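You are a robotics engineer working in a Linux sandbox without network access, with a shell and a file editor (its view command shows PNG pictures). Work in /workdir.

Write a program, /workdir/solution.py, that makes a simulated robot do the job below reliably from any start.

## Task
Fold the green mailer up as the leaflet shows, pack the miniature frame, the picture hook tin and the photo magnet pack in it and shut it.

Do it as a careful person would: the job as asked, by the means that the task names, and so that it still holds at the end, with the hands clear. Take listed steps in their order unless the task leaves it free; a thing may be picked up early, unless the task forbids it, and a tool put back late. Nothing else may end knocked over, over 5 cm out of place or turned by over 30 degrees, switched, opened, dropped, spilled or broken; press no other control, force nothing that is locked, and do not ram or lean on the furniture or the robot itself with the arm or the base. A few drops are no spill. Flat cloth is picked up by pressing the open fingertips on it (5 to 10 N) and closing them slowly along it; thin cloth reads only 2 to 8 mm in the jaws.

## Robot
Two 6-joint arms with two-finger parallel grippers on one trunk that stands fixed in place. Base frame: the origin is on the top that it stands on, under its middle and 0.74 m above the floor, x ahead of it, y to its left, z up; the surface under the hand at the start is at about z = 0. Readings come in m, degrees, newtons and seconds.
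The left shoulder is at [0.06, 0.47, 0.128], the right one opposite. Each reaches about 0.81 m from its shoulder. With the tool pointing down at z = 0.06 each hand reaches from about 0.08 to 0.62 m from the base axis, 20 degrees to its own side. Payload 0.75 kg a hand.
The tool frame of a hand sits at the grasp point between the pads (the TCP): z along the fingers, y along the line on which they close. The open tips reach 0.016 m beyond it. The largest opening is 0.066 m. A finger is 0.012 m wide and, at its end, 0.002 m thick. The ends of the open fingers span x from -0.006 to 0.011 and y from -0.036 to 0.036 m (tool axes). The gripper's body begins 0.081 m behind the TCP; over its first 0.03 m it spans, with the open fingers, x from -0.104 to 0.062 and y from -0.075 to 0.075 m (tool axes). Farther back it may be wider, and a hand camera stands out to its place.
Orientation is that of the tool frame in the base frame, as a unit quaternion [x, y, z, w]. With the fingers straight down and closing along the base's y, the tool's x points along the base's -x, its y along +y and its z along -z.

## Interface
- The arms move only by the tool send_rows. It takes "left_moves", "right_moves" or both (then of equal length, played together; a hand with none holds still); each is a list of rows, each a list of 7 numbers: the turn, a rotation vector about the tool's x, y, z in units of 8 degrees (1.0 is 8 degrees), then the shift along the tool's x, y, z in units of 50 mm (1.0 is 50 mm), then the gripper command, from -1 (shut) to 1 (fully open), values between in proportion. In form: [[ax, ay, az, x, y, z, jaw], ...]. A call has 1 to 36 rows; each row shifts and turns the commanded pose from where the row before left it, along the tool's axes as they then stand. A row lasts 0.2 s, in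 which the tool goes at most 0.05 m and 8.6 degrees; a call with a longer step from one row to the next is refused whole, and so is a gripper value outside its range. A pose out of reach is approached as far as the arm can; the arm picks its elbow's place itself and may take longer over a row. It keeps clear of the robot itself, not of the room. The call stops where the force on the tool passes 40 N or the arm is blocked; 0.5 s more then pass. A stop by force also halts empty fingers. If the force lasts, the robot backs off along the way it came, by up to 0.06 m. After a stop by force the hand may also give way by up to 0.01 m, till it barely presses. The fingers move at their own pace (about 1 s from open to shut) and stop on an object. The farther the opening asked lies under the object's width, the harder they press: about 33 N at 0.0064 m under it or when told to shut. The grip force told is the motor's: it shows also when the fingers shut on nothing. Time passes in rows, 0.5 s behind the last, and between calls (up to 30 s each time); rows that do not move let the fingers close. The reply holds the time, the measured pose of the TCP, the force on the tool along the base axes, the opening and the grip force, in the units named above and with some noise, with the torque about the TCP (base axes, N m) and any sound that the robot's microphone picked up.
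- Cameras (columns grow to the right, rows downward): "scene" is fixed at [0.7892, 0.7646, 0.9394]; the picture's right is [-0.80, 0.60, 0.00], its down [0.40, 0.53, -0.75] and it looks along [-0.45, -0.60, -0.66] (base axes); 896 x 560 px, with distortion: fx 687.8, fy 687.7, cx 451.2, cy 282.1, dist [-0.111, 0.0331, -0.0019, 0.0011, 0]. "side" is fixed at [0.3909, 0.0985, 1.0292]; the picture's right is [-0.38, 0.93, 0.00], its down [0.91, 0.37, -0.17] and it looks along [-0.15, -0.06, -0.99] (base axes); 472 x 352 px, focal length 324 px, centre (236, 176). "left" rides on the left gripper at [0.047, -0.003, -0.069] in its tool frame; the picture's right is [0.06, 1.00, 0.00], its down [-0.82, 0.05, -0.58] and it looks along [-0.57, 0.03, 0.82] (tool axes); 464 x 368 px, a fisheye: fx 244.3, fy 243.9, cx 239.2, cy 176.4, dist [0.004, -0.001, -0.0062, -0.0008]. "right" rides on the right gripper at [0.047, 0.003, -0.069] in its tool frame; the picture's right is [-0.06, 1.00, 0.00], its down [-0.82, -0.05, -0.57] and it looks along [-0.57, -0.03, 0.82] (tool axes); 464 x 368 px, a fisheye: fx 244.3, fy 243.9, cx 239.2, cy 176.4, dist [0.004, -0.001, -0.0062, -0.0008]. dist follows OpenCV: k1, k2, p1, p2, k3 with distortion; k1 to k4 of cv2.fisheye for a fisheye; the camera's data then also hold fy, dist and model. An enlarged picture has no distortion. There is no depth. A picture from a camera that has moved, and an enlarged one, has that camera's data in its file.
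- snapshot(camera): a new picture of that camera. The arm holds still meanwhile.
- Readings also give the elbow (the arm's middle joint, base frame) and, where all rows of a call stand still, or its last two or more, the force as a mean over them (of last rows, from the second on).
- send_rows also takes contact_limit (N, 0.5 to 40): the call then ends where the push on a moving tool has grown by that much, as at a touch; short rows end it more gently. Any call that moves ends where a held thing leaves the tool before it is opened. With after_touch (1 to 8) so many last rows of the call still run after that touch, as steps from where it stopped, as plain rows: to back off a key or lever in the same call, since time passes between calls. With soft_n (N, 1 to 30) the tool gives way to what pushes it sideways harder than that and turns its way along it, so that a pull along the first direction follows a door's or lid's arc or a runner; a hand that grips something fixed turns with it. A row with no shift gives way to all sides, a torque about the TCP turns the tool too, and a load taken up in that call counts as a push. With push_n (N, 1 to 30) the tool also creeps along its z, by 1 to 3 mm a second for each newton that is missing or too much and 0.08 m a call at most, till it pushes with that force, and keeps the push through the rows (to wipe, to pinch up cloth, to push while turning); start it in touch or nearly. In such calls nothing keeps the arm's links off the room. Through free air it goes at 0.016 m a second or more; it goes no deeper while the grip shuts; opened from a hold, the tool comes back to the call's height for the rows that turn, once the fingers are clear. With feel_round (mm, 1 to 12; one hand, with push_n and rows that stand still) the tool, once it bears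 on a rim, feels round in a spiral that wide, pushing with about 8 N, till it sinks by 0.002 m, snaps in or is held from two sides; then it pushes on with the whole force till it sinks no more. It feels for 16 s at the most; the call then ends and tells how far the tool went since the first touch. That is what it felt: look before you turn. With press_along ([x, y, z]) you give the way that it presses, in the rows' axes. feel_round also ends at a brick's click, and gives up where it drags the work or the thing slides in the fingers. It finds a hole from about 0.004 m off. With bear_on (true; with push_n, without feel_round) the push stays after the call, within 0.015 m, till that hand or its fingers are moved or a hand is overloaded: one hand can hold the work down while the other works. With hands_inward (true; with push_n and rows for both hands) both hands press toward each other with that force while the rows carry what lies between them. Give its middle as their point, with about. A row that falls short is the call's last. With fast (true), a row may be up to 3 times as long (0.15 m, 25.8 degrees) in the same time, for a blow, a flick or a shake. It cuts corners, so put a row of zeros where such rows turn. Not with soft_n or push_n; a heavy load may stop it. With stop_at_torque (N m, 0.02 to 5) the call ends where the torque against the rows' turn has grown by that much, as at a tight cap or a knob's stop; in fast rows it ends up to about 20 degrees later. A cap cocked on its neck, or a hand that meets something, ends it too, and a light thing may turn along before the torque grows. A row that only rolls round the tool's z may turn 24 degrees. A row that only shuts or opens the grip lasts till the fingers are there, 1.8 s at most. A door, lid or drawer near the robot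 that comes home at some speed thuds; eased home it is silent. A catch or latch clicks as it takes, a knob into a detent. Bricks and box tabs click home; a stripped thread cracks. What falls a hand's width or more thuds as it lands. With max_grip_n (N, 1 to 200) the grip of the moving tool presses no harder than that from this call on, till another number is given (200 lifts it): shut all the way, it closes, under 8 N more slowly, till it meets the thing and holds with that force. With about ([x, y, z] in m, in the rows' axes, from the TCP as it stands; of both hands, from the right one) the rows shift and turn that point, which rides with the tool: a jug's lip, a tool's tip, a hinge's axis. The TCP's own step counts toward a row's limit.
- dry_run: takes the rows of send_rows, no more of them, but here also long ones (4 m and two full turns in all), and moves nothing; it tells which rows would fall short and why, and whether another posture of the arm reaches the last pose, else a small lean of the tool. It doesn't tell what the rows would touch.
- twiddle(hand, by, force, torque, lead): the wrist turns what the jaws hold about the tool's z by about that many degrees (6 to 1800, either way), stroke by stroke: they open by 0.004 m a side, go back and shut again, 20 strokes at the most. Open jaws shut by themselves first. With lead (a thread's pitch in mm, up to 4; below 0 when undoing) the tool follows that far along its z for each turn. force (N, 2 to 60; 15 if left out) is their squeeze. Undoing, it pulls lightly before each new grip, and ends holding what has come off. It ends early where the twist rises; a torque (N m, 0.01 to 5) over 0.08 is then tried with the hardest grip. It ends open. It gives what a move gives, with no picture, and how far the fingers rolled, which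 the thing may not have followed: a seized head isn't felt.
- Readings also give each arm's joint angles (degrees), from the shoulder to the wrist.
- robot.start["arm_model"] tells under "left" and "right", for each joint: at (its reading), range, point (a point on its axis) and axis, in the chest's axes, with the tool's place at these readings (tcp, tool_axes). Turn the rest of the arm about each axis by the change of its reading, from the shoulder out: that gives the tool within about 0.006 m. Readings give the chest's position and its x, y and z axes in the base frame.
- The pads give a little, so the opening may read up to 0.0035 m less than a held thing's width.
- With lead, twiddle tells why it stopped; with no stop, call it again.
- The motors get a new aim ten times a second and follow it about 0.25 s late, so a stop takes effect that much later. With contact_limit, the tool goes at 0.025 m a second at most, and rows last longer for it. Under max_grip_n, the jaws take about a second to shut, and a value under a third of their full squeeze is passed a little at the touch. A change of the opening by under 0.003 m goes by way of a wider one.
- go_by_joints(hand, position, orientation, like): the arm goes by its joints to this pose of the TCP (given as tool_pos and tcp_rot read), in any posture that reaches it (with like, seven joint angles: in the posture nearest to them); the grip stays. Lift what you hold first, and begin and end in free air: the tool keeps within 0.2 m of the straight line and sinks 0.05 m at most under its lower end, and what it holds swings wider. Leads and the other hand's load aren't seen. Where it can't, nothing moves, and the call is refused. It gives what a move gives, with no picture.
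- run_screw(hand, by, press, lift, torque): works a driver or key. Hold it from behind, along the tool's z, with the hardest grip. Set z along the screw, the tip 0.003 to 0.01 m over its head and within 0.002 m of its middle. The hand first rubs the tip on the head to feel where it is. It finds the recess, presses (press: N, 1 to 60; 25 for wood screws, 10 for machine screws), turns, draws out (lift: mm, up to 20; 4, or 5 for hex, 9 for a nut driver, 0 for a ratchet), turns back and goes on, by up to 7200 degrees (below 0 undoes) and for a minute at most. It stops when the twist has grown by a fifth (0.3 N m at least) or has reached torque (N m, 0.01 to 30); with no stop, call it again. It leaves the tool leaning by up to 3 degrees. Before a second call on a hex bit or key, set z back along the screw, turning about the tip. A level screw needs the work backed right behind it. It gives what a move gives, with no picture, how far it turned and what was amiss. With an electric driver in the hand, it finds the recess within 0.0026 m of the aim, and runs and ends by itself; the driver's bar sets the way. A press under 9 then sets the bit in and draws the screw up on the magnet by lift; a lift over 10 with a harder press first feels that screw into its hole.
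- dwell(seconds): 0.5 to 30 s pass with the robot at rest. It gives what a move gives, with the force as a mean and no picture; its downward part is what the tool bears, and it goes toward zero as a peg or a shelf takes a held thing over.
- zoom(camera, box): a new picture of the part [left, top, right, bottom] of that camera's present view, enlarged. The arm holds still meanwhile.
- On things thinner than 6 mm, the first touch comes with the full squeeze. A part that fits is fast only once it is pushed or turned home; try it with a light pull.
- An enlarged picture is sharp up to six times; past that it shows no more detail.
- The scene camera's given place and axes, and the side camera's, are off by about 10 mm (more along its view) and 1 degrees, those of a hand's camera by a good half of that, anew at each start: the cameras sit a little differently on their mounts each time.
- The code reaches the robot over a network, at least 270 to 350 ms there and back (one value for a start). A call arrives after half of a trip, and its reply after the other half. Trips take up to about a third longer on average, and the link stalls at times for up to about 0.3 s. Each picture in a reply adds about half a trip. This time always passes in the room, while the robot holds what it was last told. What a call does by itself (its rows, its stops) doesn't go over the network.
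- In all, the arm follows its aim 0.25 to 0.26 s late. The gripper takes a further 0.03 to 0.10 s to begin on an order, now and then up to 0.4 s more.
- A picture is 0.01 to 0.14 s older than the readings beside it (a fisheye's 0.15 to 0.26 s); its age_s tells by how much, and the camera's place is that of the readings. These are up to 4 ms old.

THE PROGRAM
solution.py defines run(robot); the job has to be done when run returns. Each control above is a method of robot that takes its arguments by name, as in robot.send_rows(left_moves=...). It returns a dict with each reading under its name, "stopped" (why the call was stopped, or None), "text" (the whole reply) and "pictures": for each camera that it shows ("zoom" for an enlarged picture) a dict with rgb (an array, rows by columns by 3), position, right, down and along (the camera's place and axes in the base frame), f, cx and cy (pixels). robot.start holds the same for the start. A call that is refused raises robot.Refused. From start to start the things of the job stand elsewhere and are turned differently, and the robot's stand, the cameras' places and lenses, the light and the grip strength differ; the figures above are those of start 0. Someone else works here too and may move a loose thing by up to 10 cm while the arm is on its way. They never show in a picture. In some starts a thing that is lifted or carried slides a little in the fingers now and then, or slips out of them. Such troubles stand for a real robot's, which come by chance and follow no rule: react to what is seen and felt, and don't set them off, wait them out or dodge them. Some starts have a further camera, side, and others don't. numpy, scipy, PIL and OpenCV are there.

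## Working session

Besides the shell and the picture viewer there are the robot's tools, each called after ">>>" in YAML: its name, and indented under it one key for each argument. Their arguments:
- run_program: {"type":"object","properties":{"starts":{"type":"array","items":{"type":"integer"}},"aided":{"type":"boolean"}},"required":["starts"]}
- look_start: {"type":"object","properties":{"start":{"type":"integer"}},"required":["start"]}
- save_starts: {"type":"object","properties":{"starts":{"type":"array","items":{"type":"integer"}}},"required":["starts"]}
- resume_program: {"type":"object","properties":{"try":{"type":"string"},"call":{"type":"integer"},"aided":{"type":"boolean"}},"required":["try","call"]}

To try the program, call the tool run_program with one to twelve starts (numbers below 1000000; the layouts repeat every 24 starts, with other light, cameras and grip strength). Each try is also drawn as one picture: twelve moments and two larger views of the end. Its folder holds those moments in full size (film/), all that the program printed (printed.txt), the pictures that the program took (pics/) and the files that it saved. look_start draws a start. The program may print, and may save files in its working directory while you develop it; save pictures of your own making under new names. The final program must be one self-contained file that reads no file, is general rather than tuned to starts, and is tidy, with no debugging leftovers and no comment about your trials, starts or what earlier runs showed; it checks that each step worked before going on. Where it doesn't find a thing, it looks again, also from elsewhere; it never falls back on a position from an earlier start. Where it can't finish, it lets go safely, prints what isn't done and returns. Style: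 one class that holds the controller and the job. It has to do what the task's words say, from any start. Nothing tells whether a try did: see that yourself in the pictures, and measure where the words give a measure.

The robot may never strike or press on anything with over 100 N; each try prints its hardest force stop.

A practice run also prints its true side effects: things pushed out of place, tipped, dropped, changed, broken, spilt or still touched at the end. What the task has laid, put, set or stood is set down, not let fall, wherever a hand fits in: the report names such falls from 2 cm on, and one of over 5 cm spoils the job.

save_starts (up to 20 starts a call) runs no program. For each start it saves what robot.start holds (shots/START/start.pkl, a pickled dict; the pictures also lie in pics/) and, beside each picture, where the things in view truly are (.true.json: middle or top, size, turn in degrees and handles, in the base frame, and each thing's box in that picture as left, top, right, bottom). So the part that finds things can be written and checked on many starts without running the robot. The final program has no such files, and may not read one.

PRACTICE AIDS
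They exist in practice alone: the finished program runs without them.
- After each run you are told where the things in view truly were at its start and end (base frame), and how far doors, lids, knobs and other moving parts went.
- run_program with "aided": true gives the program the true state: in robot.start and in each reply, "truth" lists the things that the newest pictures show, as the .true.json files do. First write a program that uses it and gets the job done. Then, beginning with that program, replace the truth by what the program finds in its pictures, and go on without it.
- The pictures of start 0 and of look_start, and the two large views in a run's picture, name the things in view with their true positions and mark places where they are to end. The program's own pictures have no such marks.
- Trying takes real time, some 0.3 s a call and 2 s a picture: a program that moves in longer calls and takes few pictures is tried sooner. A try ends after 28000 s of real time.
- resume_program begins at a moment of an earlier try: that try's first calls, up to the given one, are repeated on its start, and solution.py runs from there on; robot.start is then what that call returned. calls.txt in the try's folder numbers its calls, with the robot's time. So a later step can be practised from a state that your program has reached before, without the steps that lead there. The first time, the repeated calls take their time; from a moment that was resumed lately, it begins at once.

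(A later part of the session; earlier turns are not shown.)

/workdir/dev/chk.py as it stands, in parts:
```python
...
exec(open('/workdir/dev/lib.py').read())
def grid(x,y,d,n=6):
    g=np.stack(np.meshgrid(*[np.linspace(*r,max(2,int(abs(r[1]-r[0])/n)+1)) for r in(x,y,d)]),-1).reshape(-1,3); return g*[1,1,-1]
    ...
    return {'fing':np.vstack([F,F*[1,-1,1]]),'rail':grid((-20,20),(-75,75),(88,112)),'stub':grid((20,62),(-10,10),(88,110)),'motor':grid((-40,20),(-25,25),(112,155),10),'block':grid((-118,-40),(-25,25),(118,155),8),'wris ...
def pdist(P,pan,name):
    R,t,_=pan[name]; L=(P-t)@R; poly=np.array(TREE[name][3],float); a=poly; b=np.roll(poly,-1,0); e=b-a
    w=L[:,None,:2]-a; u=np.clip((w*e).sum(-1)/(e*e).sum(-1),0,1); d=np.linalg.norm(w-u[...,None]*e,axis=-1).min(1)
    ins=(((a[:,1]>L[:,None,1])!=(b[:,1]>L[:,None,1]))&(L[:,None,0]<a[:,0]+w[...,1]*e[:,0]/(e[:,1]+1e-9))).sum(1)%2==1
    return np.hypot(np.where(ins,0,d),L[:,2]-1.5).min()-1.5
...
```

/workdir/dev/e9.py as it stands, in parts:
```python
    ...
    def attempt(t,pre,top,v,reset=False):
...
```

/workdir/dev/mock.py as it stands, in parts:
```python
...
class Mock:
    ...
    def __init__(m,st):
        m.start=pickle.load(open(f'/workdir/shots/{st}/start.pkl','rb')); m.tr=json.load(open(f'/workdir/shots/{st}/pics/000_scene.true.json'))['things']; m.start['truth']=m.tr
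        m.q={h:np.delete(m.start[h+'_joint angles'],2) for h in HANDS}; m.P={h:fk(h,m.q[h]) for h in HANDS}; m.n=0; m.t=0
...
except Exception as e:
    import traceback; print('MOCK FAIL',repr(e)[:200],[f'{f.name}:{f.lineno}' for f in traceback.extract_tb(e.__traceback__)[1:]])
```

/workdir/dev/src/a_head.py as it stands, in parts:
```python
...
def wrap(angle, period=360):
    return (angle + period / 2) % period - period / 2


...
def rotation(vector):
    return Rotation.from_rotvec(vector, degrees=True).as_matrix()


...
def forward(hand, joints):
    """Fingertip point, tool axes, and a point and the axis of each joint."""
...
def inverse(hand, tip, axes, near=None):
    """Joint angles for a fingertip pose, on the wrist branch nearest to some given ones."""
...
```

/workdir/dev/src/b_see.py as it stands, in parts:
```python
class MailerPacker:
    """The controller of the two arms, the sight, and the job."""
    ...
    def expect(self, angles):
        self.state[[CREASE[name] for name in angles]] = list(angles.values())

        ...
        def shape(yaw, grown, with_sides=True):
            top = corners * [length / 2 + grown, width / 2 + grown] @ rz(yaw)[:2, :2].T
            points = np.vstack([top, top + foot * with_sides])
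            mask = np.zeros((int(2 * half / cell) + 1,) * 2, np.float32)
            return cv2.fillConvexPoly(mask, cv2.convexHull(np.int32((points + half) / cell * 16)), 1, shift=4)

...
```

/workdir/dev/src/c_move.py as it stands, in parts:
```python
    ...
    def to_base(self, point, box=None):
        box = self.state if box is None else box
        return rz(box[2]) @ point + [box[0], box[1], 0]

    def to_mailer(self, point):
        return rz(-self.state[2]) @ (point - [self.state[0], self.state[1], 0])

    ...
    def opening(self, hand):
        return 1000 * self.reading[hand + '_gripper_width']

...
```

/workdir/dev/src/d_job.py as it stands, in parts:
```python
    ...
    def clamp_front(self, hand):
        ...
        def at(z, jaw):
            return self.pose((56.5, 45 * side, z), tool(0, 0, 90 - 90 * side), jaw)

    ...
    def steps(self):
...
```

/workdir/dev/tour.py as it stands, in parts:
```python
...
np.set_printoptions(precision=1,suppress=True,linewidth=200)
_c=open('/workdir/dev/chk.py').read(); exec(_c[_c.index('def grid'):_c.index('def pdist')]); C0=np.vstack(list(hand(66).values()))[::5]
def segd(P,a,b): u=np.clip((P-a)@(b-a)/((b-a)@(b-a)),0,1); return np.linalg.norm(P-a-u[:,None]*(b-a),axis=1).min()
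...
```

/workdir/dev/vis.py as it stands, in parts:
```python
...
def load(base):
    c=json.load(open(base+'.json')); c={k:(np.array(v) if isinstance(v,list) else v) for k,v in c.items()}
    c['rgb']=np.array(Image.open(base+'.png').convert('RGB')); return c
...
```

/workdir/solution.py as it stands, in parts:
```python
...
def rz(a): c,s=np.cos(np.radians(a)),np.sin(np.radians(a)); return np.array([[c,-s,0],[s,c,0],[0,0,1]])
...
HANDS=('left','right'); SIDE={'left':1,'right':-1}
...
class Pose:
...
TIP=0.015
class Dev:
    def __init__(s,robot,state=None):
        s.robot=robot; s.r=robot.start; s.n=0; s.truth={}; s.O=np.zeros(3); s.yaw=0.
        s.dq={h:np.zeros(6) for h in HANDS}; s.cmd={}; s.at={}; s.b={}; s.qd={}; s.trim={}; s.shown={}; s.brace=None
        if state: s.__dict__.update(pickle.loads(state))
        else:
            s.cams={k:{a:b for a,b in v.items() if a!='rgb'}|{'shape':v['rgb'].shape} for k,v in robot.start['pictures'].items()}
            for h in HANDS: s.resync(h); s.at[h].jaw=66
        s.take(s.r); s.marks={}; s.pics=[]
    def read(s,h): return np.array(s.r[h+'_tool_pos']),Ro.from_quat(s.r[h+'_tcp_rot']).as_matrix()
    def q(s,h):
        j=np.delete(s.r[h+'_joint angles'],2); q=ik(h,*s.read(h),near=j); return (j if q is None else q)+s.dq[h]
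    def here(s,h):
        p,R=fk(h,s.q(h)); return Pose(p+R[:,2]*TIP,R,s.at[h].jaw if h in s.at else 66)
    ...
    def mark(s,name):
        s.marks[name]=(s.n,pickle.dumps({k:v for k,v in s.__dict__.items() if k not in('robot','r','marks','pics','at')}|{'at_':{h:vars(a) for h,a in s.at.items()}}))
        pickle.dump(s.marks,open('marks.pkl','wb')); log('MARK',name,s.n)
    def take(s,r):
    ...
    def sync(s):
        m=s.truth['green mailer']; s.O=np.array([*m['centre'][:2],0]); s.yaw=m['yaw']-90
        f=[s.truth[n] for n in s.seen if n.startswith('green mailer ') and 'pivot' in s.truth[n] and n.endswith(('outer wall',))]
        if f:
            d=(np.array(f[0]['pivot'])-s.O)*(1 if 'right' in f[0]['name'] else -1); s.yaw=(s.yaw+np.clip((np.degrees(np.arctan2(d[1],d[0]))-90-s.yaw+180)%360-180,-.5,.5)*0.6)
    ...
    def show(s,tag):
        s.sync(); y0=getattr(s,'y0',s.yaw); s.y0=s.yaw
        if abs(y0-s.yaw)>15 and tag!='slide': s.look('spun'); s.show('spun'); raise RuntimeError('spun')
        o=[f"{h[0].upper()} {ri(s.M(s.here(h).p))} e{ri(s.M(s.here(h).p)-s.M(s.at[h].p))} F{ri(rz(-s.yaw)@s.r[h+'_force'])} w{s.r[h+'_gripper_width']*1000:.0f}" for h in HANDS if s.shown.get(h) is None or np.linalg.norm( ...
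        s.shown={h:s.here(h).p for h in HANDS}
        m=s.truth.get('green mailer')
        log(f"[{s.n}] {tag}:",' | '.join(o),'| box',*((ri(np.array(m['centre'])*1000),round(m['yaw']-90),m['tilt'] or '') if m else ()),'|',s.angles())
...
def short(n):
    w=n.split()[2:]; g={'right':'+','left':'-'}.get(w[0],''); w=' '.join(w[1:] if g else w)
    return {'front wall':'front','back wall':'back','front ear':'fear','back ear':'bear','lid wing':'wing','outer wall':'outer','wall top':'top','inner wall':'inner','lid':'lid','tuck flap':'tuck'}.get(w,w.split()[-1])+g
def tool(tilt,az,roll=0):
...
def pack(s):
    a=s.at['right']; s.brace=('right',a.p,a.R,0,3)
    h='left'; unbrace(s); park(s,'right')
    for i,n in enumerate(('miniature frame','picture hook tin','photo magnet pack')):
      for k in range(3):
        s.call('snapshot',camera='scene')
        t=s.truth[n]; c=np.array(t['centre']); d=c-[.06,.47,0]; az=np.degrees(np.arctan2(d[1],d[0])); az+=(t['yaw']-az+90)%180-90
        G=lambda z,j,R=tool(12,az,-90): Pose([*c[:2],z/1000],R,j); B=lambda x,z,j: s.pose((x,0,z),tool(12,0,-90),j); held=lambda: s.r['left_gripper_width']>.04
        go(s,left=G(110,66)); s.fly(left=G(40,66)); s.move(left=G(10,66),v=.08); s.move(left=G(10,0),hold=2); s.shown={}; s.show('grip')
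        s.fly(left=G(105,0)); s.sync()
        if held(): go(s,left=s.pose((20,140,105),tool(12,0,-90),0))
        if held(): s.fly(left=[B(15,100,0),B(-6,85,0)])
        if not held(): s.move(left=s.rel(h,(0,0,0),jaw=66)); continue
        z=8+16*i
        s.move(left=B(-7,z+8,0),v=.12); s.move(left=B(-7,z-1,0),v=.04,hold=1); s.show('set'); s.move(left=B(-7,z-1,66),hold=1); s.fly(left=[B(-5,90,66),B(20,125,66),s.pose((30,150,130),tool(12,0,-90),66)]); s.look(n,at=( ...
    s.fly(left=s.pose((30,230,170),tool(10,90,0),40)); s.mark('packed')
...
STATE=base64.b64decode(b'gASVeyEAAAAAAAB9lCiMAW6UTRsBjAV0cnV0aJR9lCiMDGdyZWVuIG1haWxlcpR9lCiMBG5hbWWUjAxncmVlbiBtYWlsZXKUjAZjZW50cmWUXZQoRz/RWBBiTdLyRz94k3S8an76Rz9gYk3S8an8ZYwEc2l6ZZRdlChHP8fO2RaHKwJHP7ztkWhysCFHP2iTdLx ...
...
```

```bash
cd /workdir/dev && cat > src/e_run.py <<'E'


def run(robot):
    job = MailerPacker(robot)
    for name, step in job.steps():
        step()
E
cat > devrun.py <<'E'
import pickle,time,traceback,inspect,base64
LOG=open('log.txt','w')
def log(*a): print(*a,file=LOG,flush=True)
def ri(v): return str(np.round(v).astype(int).tolist()).replace(' ','')
def short(n):
    w=n.split()[2:]; g={'right':'+','left':'-'}.get(w[0],''); w=' '.join(w[1:] if g else w)
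    return {'front wall':'front','back wall':'back','front ear':'front ear','back ear':'back ear','lid wing':'wing','outer wall':'outer','wall top':'top','inner wall':'inner','lid':'lid','tuck flap':'tuck'}.get(w,w.split()[-1])+g
AB=lambda n:n.replace('front ear','fe').replace('back ear','be').replace('front','F').replace('back','B').replace('outer','o').replace('inner','i').replace('top','t').replace('wing','w')
def where():
    f=[x for x in inspect.stack(0)[1:] if x.lineno<NSRC and x.function not in('move','fly','go','insist','play','call','<lambda>','land','look')]
    return ' '.join(f'{x.function}:{x.lineno}' for x in f[:1])
class DevPacker(MailerPacker):
    def __init__(s,robot):
        s.n=0; s.tr={}; s.ta={}; s.last={}
        if STATE:
            s.robot=robot; s.reading=robot.start; d=pickle.loads(STATE); s.__dict__.update(d)
            s.goal={h:Pose(*g) for h,g in s.goal.items()}; s.holder=s.holder and (s.holder[0],Pose(*s.holder[1]))
        else: super().__init__(robot)
        s.marks={}; s.pics=[]; s.looks=[]; s.take(robot.start)
    def mark(s,name):
        d={k:v for k,v in s.__dict__.items() if k not in('robot','reading','marks','pics','looks','views')}; d['goal']={h:tuple(g) for h,g in s.goal.items()}; d['holder']=s.holder and (s.holder[0],tuple(s.holder[1]))
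        d['scene']={k:v for k,v in s.scene.items() if k!='rgb'}|{'rgb':np.zeros(s.scene['rgb'].shape[:2]+(0,))}
        s.marks[name]=(s.n,pickle.dumps(d)); pickle.dump(s.marks,open('marks.pkl','wb')); log('MARK',name,s.n,'t',round(s.reading['time']),'cpu',round(time.process_time()),'real',time.strftime('%H:%M'))
    def take(s,r):
        for t in r.get('truth',[]):
            s.tr[t['name']]=t
            if 'now' in t and t['name'].startswith('green mailer '): s.ta[short(t['name'])]=t['now']
    def call(s,control,**k):
        try: r=super().call(control,**k)
        except RuntimeError as e: s.n+=REFUSED_COUNTS; log('  REFUSED',where(),str(e)[:200]); raise
        s.n+=1; s.take(r)
        if r.get('stopped'): log('  STOP',where(),r['stopped'][:110])
        for l in r['text'].split('\n'):
            if 'heard' in l or 'short' in l: log('  TEXT',l[:140])
        return r
    def truebox(s):
        m=s.tr.get('green mailer'); return np.array([m['centre'][0]*1000,m['centre'][1]*1000,wrap(m['yaw']-90)]) if m else s.state[:3].copy()
    def changes(s):
        now=dict(s.ta); m=s.tr.get('green mailer'); o=[f'{AB(k)}={v:.0f}' for k,v in now.items() if abs(v-s.last.get(k,0))>=1.5 and s.last.update({k:v}) is None]
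        if m:
            b=ri(s.truebox())+(f" tilt{m['tilt']}" if m['tilt'] else '')
            if b!=s.last.get('box'): o.append('box'+b); s.last['box']=b
        return ' '.join(o)
    def move(s,paths,**k):
        r=super().move(paths,**k); T=rz(-s.state[2])
        log(f' m{s.n} {where()}',' | '.join(f"{h[0].upper()}{ri(s.to_mailer(s.here(h).tip))} e{ri(T@(s.here(h).tip-s.goal[h].tip))} F{ri(T@s.reading[h+'_force'])} w{s.opening(h):.0f}" for h in paths),s.changes())
        return r
    def track(s,views,guesses):
        x0=s.state.copy(); b=super().track(views,guesses); x=b.state; s.views=(views,x); d=x[:3]-s.truebox()
        log(f'L{s.n} {where()}',''.join(v['name'][0] for v in views),f"{b.hits}/{b.misses}",'err',d.round(1),'sd',b.spread[:2].max().round(1),'slack',[round(float(np.linalg.norm(x[49+6*i:52+6*i])),1) for i,v in enumerate(views) if v['name']!='scene'],
            ' '.join(f"{AB(n)}:{x[i]:.0f}({s.ta.get(n,0):.0f})" for n,i in CREASE.items() if n in guesses or (n in s.ta and abs(x[i]-s.ta[n])>5)),s.changes())
        s.save(views,dict(x0=x0,guesses=guesses,x=x)); return b
    def save(s,views,d):
        if SAVE: pickle.dump(d|dict(ta=dict(s.ta),box=s.truebox(),tr={n:s.tr.get(n) for n in THINGS},mounts=s.mounts,scene={k:v for k,v in s.scene.items() if k!='rgb'},where=where(),
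            views=[{k:v[k] for k in('name','focal','centre','size','joints','reading') if k in v}|{'jpg':cv2.imencode('.jpg',v['rgb'][...,::-1],[cv2.IMWRITE_JPEG_QUALITY,93,cv2.IMWRITE_JPEG_SAMPLING_FACTOR,cv2.IMWRITE_JPEG_SAMPLING_FACTOR_444])[1]} for v in views]),open(f'look{s.n:04d}.pkl','wb'))
    def view_of(s,name,picture):
        v=super().view_of(name,picture); v['reading']={k:x for k,x in s.reading.items() if k.startswith(HANDS)}; return v
    def add_view(s,views,state,view):
        n=len(views); x=super().add_view(views,state,view); m=view.get('match'); log(f' cal{s.n}',view['name'],m and (int(m['hits']),int(m['misses'])),'' if len(views)>n else 'REJECTED'); s.save([view],dict(x0=state,x=x,cal=1)); return x
    def survey(s):
        super().survey(); log('CAL err',(s.state[:3]-s.truebox()).round(1),'edge',s.table_edge,'L',s.state[19:31].round(1),'R',s.state[31:43].round(1))
    def find_thing(s,view,name,*a):
        p=super().find_thing(view,name,*a); t=s.tr.get(name)
        log(f'T{s.n}',view['name'],name,p,t and p is not None and ('err',(p[:2]-np.array(t['centre'][:2])*1000).round(1),wrap(p[2]-t['yaw'],180))); s.save([view],dict(x0=s.state.copy(),x=s.state.copy(),thing=(name,a))); return p
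    def shot(s):
        v=s.scene_view(s.to_base((0,0,50)),260); cv2.imwrite(f'shot{s.n:04d}.jpg',v['rgb'][...,::-1])
REFUSED_COUNTS=0
def run(robot):
    s=DevPacker(robot); steps=s.steps()
    try:
        for i in range(FIRST,min(LAST+1,len(steps))):
            log('==',i,steps[i][0]); s.attempt(*steps[i]) if hasattr(s,'attempt') else steps[i][1](); s.mark(i+1)
        log('DONE',{AB(k):round(v) for k,v in s.ta.items()},[(ri(s.to_mailer(np.array(s.tr[n]['centre'])*1000))) for n in THINGS if n in s.tr])
    except Exception as e:
        log('FAILED',repr(e)[:200],[f'{f.name}:{f.lineno}' for f in traceback.extract_tb(e.__traceback__)[1:] if f.lineno<NSRC]); s.shot()
E
cat > mk2.py <<'E'
"mk2.py first last [runprefix]: dev build;  mk2.py final"
import sys,pickle,glob,base64
src=''.join(open(f).read() for f in sorted(glob.glob('/workdir/dev/src/*.py')))
if sys.argv[1]=='final':
    open('/workdir/solution.py','w').write(''.join(l for l in src.splitlines(True) if '#DEV' not in l)); sys.exit()
first,last=int(sys.argv[1]),int(sys.argv[2]); st='STATES={}\n'
if first:
    S={}
    for d in sum((glob.glob(f'/workdir/runs/{p}*') for p in sys.argv[3:]),[]):
        n,b=pickle.load(open(d+'/marks.pkl','rb'))[first]; print(d.split('/')[-1],'call',n); st=f'STATE_={base64.b64encode(b)!r}\n'
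dev=open('/workdir/dev/devrun.py').read()
open('/workdir/solution.py','w').write(src+f'NSRC={src.count(chr(10))}; FIRST={first}; LAST={last}; SAVE=1\n'+dev+st+('STATE=base64.b64decode(STATE_)\n' if first else 'STATE=None\n'))
E
cat > mock2.py <<'E'
"offline run on ideal arms over layouts: reach, limits, collisions"
import os,sys,pickle,json,glob,traceback; os.chdir('/tmp')
exec(compile(''.join(open(f).read() for f in sorted(glob.glob('/workdir/dev/src/*.py'))),'sol','exec'))
from scipy.spatial import cKDTree
_c=open('/workdir/dev/chk.py').read(); _n={'np':np}; exec(_c[_c.index('def grid'):_c.index('def pdist')],_n)
_h=_n['hand'](0); _r=np.random.RandomState(0); C0=np.vstack(list(_h.values())); _k=_r.rand(len(C0))<0.15; FG=(np.sign(C0[:,1])*(np.arange(len(C0))<len(_h['fing'])))[_k]; C0=C0[_k]
def ri(v): return str(np.round(v).astype(int).tolist()).replace(' ','')
def segd(P,a,b): u=np.clip((P-a)@(b-a)/((b-a)@(b-a)),0,1); return np.linalg.norm(P-a-u[:,None]*(b-a),axis=1).min()
SEEN={}
class Mock:
    Refused=KeyError
    def cloud(m,h): p,R=m.P[h]; return (C0+np.outer(FG,[0,m.jaw[h]/2,0])+[0,0,15])@R.T+p
    def __init__(m,st):
        m.st=st; m.jaw={'left':66,'right':66}; m.start=pickle.load(open(f'/workdir/shots/{st}/start.pkl','rb')); m.T={t['name']:t for f in glob.glob(f'/workdir/shots/{st}/pics/*.true.json') for t in json.load(open(f))['things']}
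        m.q={h:np.delete(m.start[h+'_joint angles'],2) for h in HANDS}; m.P={h:(np.array(m.start[h+'_tool_pos'])*1000,Rotation.from_quat(m.start[h+'_tcp_rot']).as_matrix()) for h in HANDS}; m.n=0; m.t=0
    def reply(m):
        r={'time':m.t,'stopped':None,'text':'click','pictures':{'scene':0}}; m.n+=1; m.t+=1
        for h in HANDS: r.update({h+'_tool_pos':m.P[h][0]/1000,h+'_tcp_rot':Rotation.from_matrix(m.P[h][1]).as_quat(),h+'_joint angles':np.insert(m.q[h],2,0),h+'_force':np.zeros(3),h+'_gripper_width':0.055})
        return r
    def send_rows(m,left_moves=None,right_moves=None):
        Ws={h:{} for h in HANDS}
        for i in range(len(left_moves or right_moves)):
            m.t+=.2
            for h,rows in(('left',left_moves),('right',right_moves)):
                if not rows: continue
                r=rows[i]; W=Ws[h]; m.jaw[h]=(r[6]+1)*33
                p,R=m.P[h]; p=p+R@np.array(r[3:6])*50; R=R@rotation(np.array(r[:3])*8); m.P[h]=(p,R); q=inverse(h,p+TIP*R[:,2],R,m.q[h])
                low=lambda k,v,lim: W.__setitem__(k,min(W.get(k,999),round(v))) if v<lim else 0
                rr=np.hypot(*(p-200*R[:,2]-[60,470*SIDE[h],0])[:2])
                low('rmin',rr,175); low('rmax-',-rr,-565); low('q5',abs(q[4]),14)
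                low(f'limit{np.argmin(np.minimum(q-JOINT_LOW,JOINT_HIGH-q))+1}',min((q-JOINT_LOW).min(),(JOINT_HIGH-q).min()),5); m.q[h]=q
                C=m.cloud(h); J=forward(h,q)[2]; low('self',segd(C[C0[:,0]<-60],J[2],J[3]),65)
                low('mast',(np.hypot(C[:,0],C[:,1])-np.where(C[:,2]<80,45,22)).min(),20); low('table',C[C0[:,2]<-70,2].min()+max(0,-(p+R[:,2]*TIP)[2]),8)
                o=HANDS[h=='left']
                if np.linalg.norm(p-m.P[o][0])<330: low('hands',cKDTree(C).query(m.cloud(o))[0].min(),12)
        if os.environ.get("Q"): print(m.n,{h[0]:ri(m.q[h]) for h in HANDS})
        for h,W in Ws.items():
            for k,v in W.items(): SEEN.setdefault((' '.join(f'{f.name}:{f.lineno}' for f in traceback.extract_stack() if f.filename=='sol' and f.name not in('move','fly','go','play','call','insist','<lambda>')),h[0],k),[]).append(f'{m.st}:{v}')
        return m.reply()
    def go_by_joints(m,hand,position,orientation,like):
        R=Rotation.from_quat(orientation).as_matrix(); m.P[hand]=(np.array(position)*1000,R); m.q[hand]=inverse(hand,m.P[hand][0]+TIP*R[:,2],R,np.delete(like,2)); return m.reply()
    def dwell(m,seconds): return m.reply()
    def snapshot(m,camera): return m.reply()
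class P(MailerPacker):
    nl=0
    def look(s,g=None,cameras=None): s.nl+=1; s.expect({k:v[0] for k,v in (g or {}).items()})
    def view_of(s,n,p): return {'name':n}
    def hand_view(s,h): return {'name':h}
    def scene_view(s,*a): return {'name':'scene'}
    def search(s,*a): t=s.robot.T['green mailer']; return np.array([t['centre'][0]*1000,t['centre'][1]*1000,wrap(t['yaw']-90)])
    def add_view(s,V,x,v): V.append(v); return x.copy()
    def calibrate(s,V,x,*a): return Fit(x,x,0,0)
    def find_table_edge(s,V): return [340,420,460][s.robot.st%3]
    def find_thing(s,v,n,*a):
        t=s.robot.T.get(n) or s.robot.T['picture hook tin']; return np.array([t['centre'][0]*1000,t['centre'][1]*1000,t['yaw']])
for st in [int(a) for a in sys.argv[1:]] or [i for i in range(24) if i!=21]:
    M=Mock(st); s=P(M)
    try:
        for n,f in s.steps(): f()
        if len(sys.argv)>1: print(st,'ok',M.n,'calls',s.nl,'looks',round(M.t),'s')
    except Exception as e: print(st,'FAIL',repr(e)[:150],[f'{f.name}:{f.lineno}' for f in traceback.extract_tb(e.__traceback__)[1:]])
for k,v in SEEN.items(): print(*k,len(v),' '.join(sorted(v,key=lambda x:int(x.split(':')[1]))[:5]))
E
time python3 mock2.py 2 4
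```

```text
2 ok 279 calls 50 looks 644 s
4 ok 284 calls 55 looks 660 s
raise_back:1069 r rmin 1 2:168
raise_back:1079 l q5 2 2:13 4:14
fold_wing:1347 l hands 2 2:6 4:6
fold_wing:1347 r hands 4 2:6 4:6 2:7 4:7
fold_wing:1350 l hands 4 2:6 4:6 2:7 4:7
fold_wing:1350 r hands 4 2:6 4:6 2:7 4:7
fold_wing:1349 l hands 2 2:3 4:3
fold_wing:1349 r hands 2 2:3 4:3
real	0m13.605s
user	0m10.230s
sys	0m0.155s
```

```bash
cd /workdir && sed -i 's/(56.5, 45 \* side, z)/(56.5, 57 * side, z)/' dev/src/d_job.py && python3 dev/mock2.py; python3 dev/mk2.py 0 20
```

```text
raise_back:1079 l q5 23 2:13 5:13 8:13 11:13 14:13
fold_wing:1347 r hands 23 0:11 1:11 2:11 3:11 4:11
fold_wing:1349 l hands 23 0:11 1:11 2:11 3:11 4:11
fold_wing:1350 l hands 23 0:11 1:11 2:11 3:11 4:11
fold_wing:1350 r hands 23 0:11 1:11 2:11 3:11 4:11
raise_back:1069 r rmin 8 2:168 5:168 8:168 11:168 14:168
```

>>> run_program:
  starts: [2,4,16,7,5,10]
  aided: true

```text
start 2: the program ran to its end; ended at 457 s after 286 calls; force stops 3, the hardest at 40 N; side effects: gift mailer is still touched; gift mailer left front ear is still touched; picture: runs/069_start2/film.png
truly, at the start (base frame, m): green mailer middle [0.241, -0.077, 0.002], turned 94.0 degrees; miniature frame middle [0.311, 0.467, 0.013], turned -179.0 degrees; green mailer inside top [0.237, -0.077, 0.003], turned 94.0 degrees; picture hook tin middle [0.312, 0.382, 0.013], turned -179.0 degrees; photo magnet pack middle [0.313, 0.297, 0.013], turned -179.0 degrees; green mailer left inner wall middle [0.257, -0.282, 0.002], turned to 0.0 degrees (shut 90.0, open 0.0); gift tray middle [0.312, 0.382, 0.006], turned -179.0 degrees; green mailer left wall top middle [0.254, -0.244, 0.002], turned to 0.0 degrees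 (shut 90.0, open 0.0); green mailer left front ear middle [0.34, -0.185, 0.002], turned to -0.0 degrees (shut 90.0, open 0.0); green mailer left outer wall middle [0.251, -0.206, 0.002], turned to -0.0 degrees (shut 90.0, open 0.0); green mailer left back ear middle [0.159, -0.199, 0.002], turned to 0.0 degrees (shut 90.0, open 0.0)
truly, at the end (base frame, m): green mailer middle [0.288, -0.122, 0.002], turned 81.0 degrees; miniature frame middle [0.311, 0.467, 0.013], turned -179.0 degrees; green mailer inside top [0.284, -0.122, 0.003], turned 81.0 degrees; picture hook tin middle [0.312, 0.382, 0.013], turned -179.0 degrees; photo magnet pack middle [0.313, 0.297, 0.013], turned -179.0 degrees; green mailer right inner wall middle [0.319, 0.082, 0.002], turned to 0.0 degrees (shut 90.0, open 0.0); green mailer front wall middle [0.35, -0.132, 0.036], turned to 80.2 degrees (shut 90.0, open 0.0); green mailer right wall top middle [0.313, 0.044, 0.002], turned to 0.6 degrees (shut 90.0, open 0.0); green mailer back wall middle [0.237, -0.114, 0.037], turned to 97.2 degrees (shut 90.0, open 0.0); green mailer right outer wall middle [0.308, 0.005, 0.002], turned to 0.0 degrees (shut 90.0, open 0.0); green mailer right back ear middle [0.256, -0.001, 0.035], turned to 5.2 degrees (shut 90.0, open 0.0); green mailer left outer wall middle [0.269, -0.25, 0.002], turned to 0.0 degrees (shut 90.0, open 0.0); green mailer left front ear middle [0.348, -0.243, 0.033], turned to -36.0 degrees (shut 90.0, open 0.0); green mailer right front ear middle [0.341, -0.032, 0.039], turned to 74.7 degrees (shut 90.0, open 0.0); green mailer right lid wing middle [0.267, -0.009, 0.126], turned to 7.2 degrees (shut 90.0, open 0.0); green mailer left back ear middle [0.205, -0.221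, 0.037], turned to -36.5 degrees (shut 90.0, open 0.0)
truly, parts that move: green mailer left inner wall turns from 90 (shut) to 0 (open) degrees: 0 at the start, 0 to 0.6 on the way, 0.2 at the end; green mailer left wall top turns from 90 (shut) to 0 (open) degrees: 0 at the start, -0.6 to 1.2 on the way, 1 at the end; green mailer left front ear turns from 90 (shut) to 0 (open) degrees: -0 at the start, -71.9 to 0.2 on the way, -36 at the end; green mailer left outer wall turns from 90 (shut) to 0 (open) degrees: -0 at the start, -0.9 to 1.7 on the way, 0 at the end; green mailer left back ear turns from 90 (shut) to 0 (open) degrees: 0 at the start, -68 to 0.4 on the way, -36.5 at the end; green mailer right inner wall turns from 90 (shut) to 0 (open) degrees: 0 at the start, 0 to 0 on the way, 0 at the end; green mailer left lid wing turns from 90 (shut) to 0 (open) degrees: 0 at the start, -0.2 to 0.2 on the way, -0.2 at the end; green mailer right wall top turns from 90 (shut) to 0 (open) degrees: 0 at the start, 0 to 0.8 on the way, 0.6 at the end

start 4: the program ran to its end; ended at 240 s after 161 calls; force stops 1, the hardest at 40 N; side effects: gift mailer back is still touched; picture: runs/069_start4/film.png
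truly, at the start (base frame, m): green mailer middle [0.32, -0.036, 0.002], turned 77.0 degrees; miniature frame middle [0.004, 0.314, 0.013], turned -93.0 degrees; green mailer inside top [0.316, -0.035, 0.003], turned 77.0 degrees; picture hook tin middle [0.089, 0.31, 0.013], turned -93.0 degrees; photo magnet pack middle [0.174, 0.306, 0.013], turned -93.0 degrees; green mailer left inner wall middle [0.274, -0.237, 0.002], turned to 0.0 degrees (shut 90.0, open 0.0); green mailer left wall top middle [0.283, -0.199, 0.002], turned to 0.0 degrees (shut 90.0, open 0.0); green mailer left front ear middle [0.383, -0.168, 0.002], turned to -0.0 degrees (shut 90.0, open 0.0); green mailer left outer wall middle [0.291, -0.161, 0.002], turned to -0.0 degrees (shut 90.0, open 0.0); gift tray middle [0.089, 0.31, 0.006], turned -93.0 degrees; green mailer right inner wall middle [0.366, 0.165, 0.002], turned to 0.0 degrees (shut 90.0, open 0.0); green mailer left back ear middle [0.206, -0.128, 0.002], turned to 0.0 degrees (shut 90.0, open 0.0); green mailer right wall top middle [0.357, 0.128, 0.002], turned to 0.0 degrees (shut 90.0, open 0.0)
truly, at the end (base frame, m): green mailer middle [0.307, -0.14, 0.002], turned 94.0 degrees; miniature frame middle [0.004, 0.314, 0.013], turned -93.0 degrees; green mailer inside top [0.303, -0.14, 0.003], turned 94.0 degrees; picture hook tin middle [0.089, 0.31, 0.013], turned -93.0 degrees; photo magnet pack middle [0.174, 0.306, 0.013], turned -93.0 degrees; green mailer back wall middle [0.215, -0.147, 0.002], turned to 0.0 degrees (shut 90.0, open 0.0); green mailer right back ear middle [0.208, -0.033, 0.008], turned to 14.2 degrees (shut 90.0, open 0.0); green mailer left back ear middle [0.225, -0.261, 0.002],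 turned to 0.4 degrees (shut 90.0, open 0.0); green mailer lid middle [0.125, -0.154, 0.002], turned to 0.3 degrees (shut 90.0, open 0.0); green mailer right lid wing middle [0.117, -0.046, 0.002], turned to 0.3 degrees (shut 90.0, open 0.0); green mailer right outer wall middle [0.297, -0.011, 0.002], turned to 0.1 degrees (shut 90.0, open 0.0); green mailer right wall top middle [0.294, 0.028, 0.002], turned to -0.0 degrees (shut 90.0, open 0.0); green mailer left lid wing middle [0.133, -0.262, 0.002], turned to 0.3 degrees (shut 90.0, open 0.0); green mailer right inner wall middle [0.291, 0.066, 0.002], turned to -0.0 degrees (shut 90.0, open 0.0); green mailer left outer wall middle [0.317, -0.268, 0.002], turned to 0.1 degrees (shut 90.0, open 0.0); green mailer left wall top middle [0.32, -0.307, 0.002], turned to 0.7 degrees (shut 90.0, open 0.0)
truly, parts that move: green mailer left inner wall turns from 90 (shut) to 0 (open) degrees: 0 at the start, 0 to 0.1 on the way, 0.1 at the end; green mailer left wall top turns from 90 (shut) to 0 (open) degrees: 0 at the start, 0 to 0.8 on the way, 0.7 at the end; green mailer left front ear turns from 90 (shut) to 0 (open) degrees: -0 at the start, -0 to 0.2 on the way, 0.2 at the end; green mailer left outer wall turns from 90 (shut) to 0 (open) degrees: -0 at the start, -0 to 0.6 on the way, 0.1 at the end; green mailer right inner wall turns from 90 (shut) to 0 (open) degrees: 0 at the start, 0 to 0 on the way, -0 at the end; green mailer left back ear turns from 90 (shut) to 0 (open) degrees: 0 at the start, 0 to 0.4 on the way, 0.4 at the end; green mailer right wall top turns from 90 (shut) to 0 (open) degrees: 0 at the start, 0 to 0 on the way, -0 at the end; green mailer right back ear turns from 90 (shut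) to 0 (open) degrees: 0 at the start, 0 to 14.2 on the way, 14.2 at the end

start 16: the program ran to its end; ended at 428 s after 252 calls; force stops 0; side effects: gift mailer is still touched; gift mailer left front ear is still touched; picture: runs/069_start16/film.png
truly, at the start (base frame, m): green mailer middle [0.246, -0.076, 0.002], turned 67.0 degrees; miniature frame middle [0.013, 0.308, 0.013], turned -92.0 degrees; green mailer inside top [0.243, -0.074, 0.003], turned 67.0 degrees; picture hook tin middle [0.098, 0.305, 0.013], turned -92.0 degrees; photo magnet pack middle [0.183, 0.301, 0.013], turned -92.0 degrees; green mailer left front ear middle [0.285, -0.217, 0.002], turned to -0.0 degrees (shut 90.0, open 0.0); green mailer left inner wall middle [0.166, -0.266, 0.002], turned to 0.0 degrees (shut 90.0, open 0.0); green mailer right inner wall middle [0.327, 0.114, 0.002], turned to 0.0 degrees (shut 90.0, open 0.0); gift tray middle [0.098, 0.305, 0.006], turned -92.0 degrees; green mailer left wall top middle [0.181, -0.231, 0.002], turned to 0.0 degrees (shut 90.0, open 0.0); green mailer right wall top middle [0.312, 0.079, 0.002], turned to 0.0 degrees (shut 90.0, open 0.0); green mailer left outer wall middle [0.196, -0.195, 0.002], turned to -0.0 degrees (shut 90.0, open 0.0); green mailer right back ear middle [0.208, 0.065, 0.002], turned to 0.0 degrees (shut 90.0, open 0.0); green mailer right outer wall middle [0.297, 0.043, 0.002], turned to -0.0 degrees (shut 90.0, open 0.0); green mailer right lid wing middle [0.121, 0.095, 0.002], turned to 0.0 degrees (shut 90.0, open 0.0); green mailer front wall middle [0.331, -0.112, 0.002], turned to 0.0 degrees (shut 90.0, open 0.0)
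truly, at the end (base frame, m): green mailer middle [0.286, -0.122, 0.002], turned 83.0 degrees; miniature frame middle [0.013, 0.308, 0.013], turned -92.0 degrees; green mailer inside top [0.282, -0.121, 0.003], turned 83.0 degrees; picture hook tin middle [0.098, 0.305, 0.013], turned -92.0 degrees; photo magnet pack middle [0.183, 0.301, 0.013], turned -92.0 degrees; green mailer front wall middle [0.348, -0.13, 0.036], turned to 80.0 degrees (shut 90.0, open 0.0); green mailer right inner wall middle [0.313, 0.083, 0.002], turned to 0.1 degrees (shut 90.0, open 0.0); green mailer right wall top middle [0.308, 0.045, 0.002], turned to 0.8 degrees (shut 90.0, open 0.0); green mailer back wall middle [0.234, -0.115, 0.037], turned to 96.3 degrees (shut 90.0, open 0.0); green mailer right back ear middle [0.251, -0.001, 0.035], turned to 5.2 degrees (shut 90.0, open 0.0); green mailer right outer wall middle [0.303, 0.006, 0.002], turned to 0.0 degrees (shut 90.0, open 0.0); green mailer left outer wall middle [0.269, -0.25, 0.002], turned to 0.0 degrees (shut 90.0, open 0.0); green mailer left front ear middle [0.348, -0.241, 0.033], turned to -34.8 degrees (shut 90.0, open 0.0); green mailer right lid wing middle [0.262, -0.01, 0.126], turned to 11.5 degrees (shut 90.0, open 0.0); green mailer left back ear middle [0.205, -0.223, 0.037], turned to -34.8 degrees (shut 90.0, open 0.0); green mailer lid middle [0.243, -0.116, 0.127], turned to -0.8 degrees (shut 90.0, open 0.0)
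truly, parts that move: green mailer left front ear turns from 90 (shut) to 0 (open) degrees: -0 at the start, -66.7 to -0 on the way, -34.8 at the end; green mailer left inner wall turns from 90 (shut) to 0 (open) degrees: 0 at the start, 0 to 0.8 on the way, 0.2 at the end; green mailer right inner wall turns from 90 (shut) to 0 (open) degrees: 0 at the start, 0 to 0.1 on the way, 0.1 at the end; green mailer left wall top turns from 90 (shut) to 0 (open) degrees: 0 at the start, -0.4 to 1.2 on the way, 0.6 at the end; green mailer right wall top turns from 90 (shut) to 0 (open) degrees: 0 at the start, 0 to 1 on the way, 0.8 at the end; green mailer left outer wall turns from 90 (shut) to 0 (open) degrees: -0 at the start, -1.9 to 2 on the way, 0 at the end; green mailer right back ear turns from 90 (shut) to 0 (open) degrees: 0 at the start, -58.2 to 51.9 on the way, 5.2 at the end; green mailer right outer wall turns from 90 (shut) to 0 (open) degrees: -0 at the start, -0.2 to 0.6 on the way, 0 at the end

start 7: the program ran to its end; ended at 256 s after 165 calls; force stops 1, the hardest at 40 N; side effects: gift mailer back is still touched; picture: runs/069_start7/film.png
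truly, at the start (base frame, m): green mailer middle [0.318, -0.109, 0.002], turned 83.0 degrees; miniature frame middle [0.247, 0.238, 0.013], turned 6.0 degrees; green mailer inside top [0.314, -0.108, 0.003], turned 83.0 degrees; picture hook tin middle [0.238, 0.322, 0.013], turned 6.0 degrees; photo magnet pack middle [0.229, 0.407, 0.013], turned 6.0 degrees; green mailer right outer wall middle [0.335, 0.019, 0.002], turned to -0.0 degrees (shut 90.0, open 0.0); green mailer right back ear middle [0.243, 0.017, 0.002], turned to 0.0 degrees (shut 90.0, open 0.0); green mailer right wall top middle [0.34, 0.057, 0.002], turned to 0.0 degrees (shut 90.0, open 0.0); green mailer right inner wall middle [0.345, 0.095, 0.002], turned to 0.0 degrees (shut 90.0, open 0.0); green mailer back wall middle [0.227, -0.097, 0.002], turned to -0.0 degrees (shut 90.0, open 0.0); green mailer right front ear middle [0.423, -0.007, 0.002], turned to -0.0 degrees (shut 90.0, open 0.0); green mailer right lid wing middle [0.151, 0.022, 0.002], turned to 0.0 degrees (shut 90.0, open 0.0); green mailer front wall middle [0.409, -0.121, 0.002], turned to 0.0 degrees (shut 90.0, open 0.0); green mailer lid middle [0.137, -0.085, 0.002], turned to -0.0 degrees (shut 90.0, open 0.0); green mailer left back ear middle [0.213, -0.211, 0.002], turned to 0.0 degrees (shut 90.0, open 0.0); green mailer left outer wall middle [0.301, -0.237, 0.002], turned to -0.0 degrees (shut 90.0, open 0.0)
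truly, at the end (base frame, m): green mailer middle [0.314, -0.148, 0.002], turned 95.0 degrees; miniature frame middle [0.247, 0.238, 0.013], turned 6.0 degrees; green mailer inside top [0.31, -0.148, 0.003], turned 95.0 degrees; picture hook tin middle [0.238, 0.322, 0.013], turned 6.0 degrees; photo magnet pack middle [0.229, 0.407, 0.013], turned 6.0 degrees; green mailer back wall middle [0.222, -0.156, 0.002], turned to 0.0 degrees (shut 90.0, open 0.0); green mailer right back ear middle [0.214, -0.041, 0.007], turned to 12.6 degrees (shut 90.0, open 0.0); green mailer left back ear middle [0.233, -0.27, 0.002], turned to 0.6 degrees (shut 90.0, open 0.0); green mailer lid middle [0.132, -0.163, 0.002], turned to 0.1 degrees (shut 90.0, open 0.0); green mailer right lid wing middle [0.123, -0.055, 0.002], turned to 0.7 degrees (shut 90.0, open 0.0); green mailer right outer wall middle [0.303, -0.019, 0.002], turned to 0.1 degrees (shut 90.0, open 0.0); green mailer right wall top middle [0.3, 0.02, 0.002], turned to -0.1 degrees (shut 90.0, open 0.0); green mailer left lid wing middle [0.142, -0.271, 0.002], turned to 0.5 degrees (shut 90.0, open 0.0); green mailer right inner wall middle [0.296, 0.058, 0.002], turned to -0.0 degrees (shut 90.0, open 0.0); green mailer left outer wall middle [0.325, -0.276, 0.002], turned to 0.2 degrees (shut 90.0, open 0.0); green mailer left wall top middle [0.328, -0.315, 0.002], turned to 0.7 degrees (shut 90.0, open 0.0)
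truly, parts that move: green mailer right outer wall turns from 90 (shut) to 0 (open) degrees: -0 at the start, -0 to 0.3 on the way, 0.1 at the end; green mailer right back ear turns from 90 (shut) to 0 (open) degrees: 0 at the start, 0 to 15.5 on the way, 12.6 at the end; green mailer right wall top turns from 90 (shut) to 0 (open) degrees: 0 at the start, -0.1 to 0 on the way, -0.1 at the end; green mailer right inner wall turns from 90 (shut) to 0 (open) degrees: 0 at the start, 0 to 0 on the way, -0 at the end; green mailer back wall turns from 90 (shut) to 0 (open) degrees: -0 at the start, -0 to -0 on the way, 0 at the end; green mailer right front ear turns from 90 (shut) to 0 (open) degrees: -0 at the start, -0 to -0 on the way, 0 at the end; green mailer right lid wing turns from 90 (shut) to 0 (open) degrees: 0 at the start, 0 to 0.7 on the way, 0.7 at the end; green mailer front wall turns from 90 (shut) to 0 (open) degrees: 0 at the start, 0 to 46.4 on the way, 42.1 at the end

start 5: the program ran to its end; ended at 483 s after 292 calls; force stops 4, the hardest at 40 N; side effects: gift mailer is still touched; picture: runs/069_start5/film.png
truly, at the start (base frame, m): green mailer middle [0.156, -0.089, 0.002], turned 114.0 degrees; miniature frame middle [0.017, 0.307, 0.013], turned -94.0 degrees; green mailer inside top [0.152, -0.091, 0.003], turned 114.0 degrees; picture hook tin middle [0.102, 0.301, 0.013], turned -94.0 degrees; photo magnet pack middle [0.187, 0.295, 0.013], turned -94.0 degrees; green mailer left inner wall middle [0.24, -0.277, 0.002], turned to 0.0 degrees (shut 90.0, open 0.0); green mailer left wall top middle [0.225, -0.242, 0.002], turned to 0.0 degrees (shut 90.0, open 0.0); gift tray middle [0.102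, 0.301, 0.006], turned -94.0 degrees; green mailer left outer wall middle [0.209, -0.207, 0.002], turned to -0.0 degrees (shut 90.0, open 0.0); green mailer left front ear middle [0.286, -0.157, 0.002], turned to -0.0 degrees (shut 90.0, open 0.0); green mailer left back ear middle [0.12, -0.231, 0.002], turned to 0.0 degrees (shut 90.0, open 0.0)
truly, at the end (base frame, m): green mailer middle [0.277, -0.132, 0.002], turned 88.0 degrees; miniature frame middle [0.017, 0.307, 0.013], turned -94.0 degrees; green mailer inside top [0.273, -0.132, 0.003], turned 88.0 degrees; picture hook tin middle [0.102, 0.301, 0.013], turned -94.0 degrees; photo magnet pack middle [0.187, 0.295, 0.013], turned -94.0 degrees; green mailer front wall middle [0.338, -0.134, 0.036], turned to 82.8 degrees (shut 90.0, open 0.0); green mailer right inner wall middle [0.285, 0.074, 0.002], turned to 0.1 degrees (shut 90.0, open 0.0); green mailer right wall top middle [0.283, 0.036, 0.002], turned to 0.5 degrees (shut 90.0, open 0.0); green mailer back wall middle [0.214, -0.13, 0.037], turned to 79.7 degrees (shut 90.0, open 0.0); green mailer right outer wall middle [0.282, -0.003, 0.002], turned to 0.0 degrees (shut 90.0, open 0.0); green mailer left outer wall middle [0.272, -0.261, 0.002], turned to 0.0 degrees (shut 90.0, open 0.0); green mailer left front ear middle [0.348, -0.245, 0.033], turned to -37.1 degrees (shut 90.0, open 0.0); green mailer right front ear middle [0.357, -0.025, 0.033], turned to -37.0 degrees (shut 90.0, open 0.0); green mailer right back ear middle [0.242, -0.038, 0.04], turned to 83.1 degrees (shut 90.0, open 0.0); green mailer left back ear middle [0.196, -0.24, 0.033], turned to -33.2 degrees (shut 90.0, open 0.0); green mailer right lid wing middle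 [0.209, -0.022, 0.126], turned to 16.4 degrees (shut 90.0, open 0.0)
truly, parts that move: green mailer left inner wall turns from 90 (shut) to 0 (open) degrees: 0 at the start, -0.1 to 0.6 on the way, 0.1 at the end; green mailer left wall top turns from 90 (shut) to 0 (open) degrees: 0 at the start, -0.4 to 0.7 on the way, 0.4 at the end; green mailer left outer wall turns from 90 (shut) to 0 (open) degrees: -0 at the start, -0.4 to 1.1 on the way, 0 at the end; green mailer left front ear turns from 90 (shut) to 0 (open) degrees: -0 at the start, -74.7 to 0.2 on the way, -37.1 at the end; green mailer left back ear turns from 90 (shut) to 0 (open) degrees: 0 at the start, -61.6 to 0.9 on the way, -33.2 at the end; green mailer left lid wing turns from 90 (shut) to 0 (open) degrees: 0 at the start, -0.8 to 0.6 on the way, -0.7 at the end; green mailer front wall turns from 90 (shut) to 0 (open) degrees: 0 at the start, 0 to 161.9 on the way, 82.8 at the end; green mailer back wall turns from 90 (shut) to 0 (open) degrees: -0 at the start, -0 to 157.1 on the way, 79.7 at the end

start 10: the program ran to its end; ended at 218 s after 132 calls; force stops 0; side effects: gift mailer back is still touched; picture: runs/069_start10/film.png
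truly, at the start (base frame, m): green mailer middle [0.249, -0.027, 0.002], turned 60.0 degrees; miniature frame middle [0.193, 0.323, 0.013], turned 110.0 degrees; green mailer inside top [0.246, -0.025, 0.003], turned 60.0 degrees; picture hook tin middle [0.113, 0.295, 0.013], turned 110.0 degrees; photo magnet pack middle [0.033, 0.266, 0.013], turned 110.0 degrees; green mailer right outer wall middle [0.313, 0.085, 0.002], turned to -0.0 degrees (shut 90.0, open 0.0); green mailer front wall middle [0.329, -0.072, 0.002], turned to 0.0 degrees (shut 90.0, open 0.0); green mailer right front ear middle [0.385, 0.028, 0.002], turned to -0.0 degrees (shut 90.0, open 0.0); green mailer back wall middle [0.169, 0.018, 0.002], turned to -0.0 degrees (shut 90.0, open 0.0); green mailer right wall top middle [0.332, 0.119, 0.002], turned to 0.0 degrees (shut 90.0, open 0.0); green mailer right back ear middle [0.227, 0.118, 0.002], turned to 0.0 degrees (shut 90.0, open 0.0); green mailer right inner wall middle [0.351, 0.152, 0.002], turned to 0.0 degrees (shut 90.0, open 0.0); green mailer left outer wall middle [0.186, -0.139, 0.002], turned to -0.0 degrees (shut 90.0, open 0.0); green mailer left front ear middle [0.271, -0.172, 0.002], turned to -0.0 degrees (shut 90.0, open 0.0); green mailer left back ear middle [0.114, -0.083, 0.002], turned to 0.0 degrees (shut 90.0, open 0.0); green mailer lid middle [0.091, 0.063, 0.002], turned to -0.0 degrees (shut 90.0, open 0.0)
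truly, at the end (base frame, m): green mailer middle [0.311, -0.139, 0.002], turned 91.0 degrees; miniature frame middle [0.193, 0.323, 0.013], turned 110.0 degrees; green mailer inside top [0.307, -0.139, 0.003], turned 91.0 degrees; picture hook tin middle [0.113, 0.295, 0.013], turned 110.0 degrees; photo magnet pack middle [0.033, 0.266, 0.013], turned 110.0 degrees; green mailer back wall middle [0.219, -0.141, 0.001], turned to 0.0 degrees (shut 90.0, open 0.0); green mailer right back ear middle [0.219, -0.026, 0.008], turned to 15.5 degrees (shut 90.0, open 0.0); green mailer left back ear middle [0.222, -0.256, 0.002], turned to 0.3 degrees (shut 90.0, open 0.0); green mailer lid middle [0.129, -0.142, 0.002], turned to 0.2 degrees (shut 90.0, open 0.0); green mailer right lid wing middle [0.128, -0.033, 0.002], turned to 0.5 degrees (shut 90.0, open 0.0); green mailer right outer wall middle [0.31, -0.01, 0.002], turned to 0.1 degrees (shut 90.0, open 0.0); green mailer right wall top middle [0.309, 0.028, 0.002], turned to -0.0 degrees (shut 90.0, open 0.0); green mailer left lid wing middle [0.131, -0.25, 0.002], turned to 0.2 degrees (shut 90.0, open 0.0); green mailer right inner wall middle [0.309, 0.067, 0.002], turned to -0.0 degrees (shut 90.0, open 0.0); green mailer left outer wall middle [0.313, -0.268, 0.002], turned to 0.0 degrees (shut 90.0, open 0.0); green mailer left wall top middle [0.313, -0.307, 0.002], turned to 0.2 degrees (shut 90.0, open 0.0)
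truly, parts that move: green mailer right outer wall turns from 90 (shut) to 0 (open) degrees: -0 at the start, -0 to 0.2 on the way, 0.1 at the end; green mailer front wall turns from 90 (shut) to 0 (open) degrees: 0 at the start, 0 to 62.1 on the way, 44.1 at the end; green mailer right front ear turns from 90 (shut) to 0 (open) degrees: -0 at the start, -0 to 0.1 on the way, 0.1 at the end; green mailer back wall turns from 90 (shut) to 0 (open) degrees: -0 at the start, -0 to -0 on the way, 0 at the end; green mailer right wall top turns from 90 (shut) to 0 (open) degrees: 0 at the start, 0 to 0 on the way, -0 at the end; green mailer right back ear turns from 90 (shut) to 0 (open) degrees: 0 at the start, 0 to 15.5 on the way, 15.5 at the end; green mailer right inner wall turns from 90 (shut) to 0 (open) degrees: 0 at the start, 0 to 0 on the way, -0 at the end; green mailer left outer wall turns from 90 (shut) to 0 (open) degrees: -0 at the start, -0 to 0.2 on the way, 0 at the end
```

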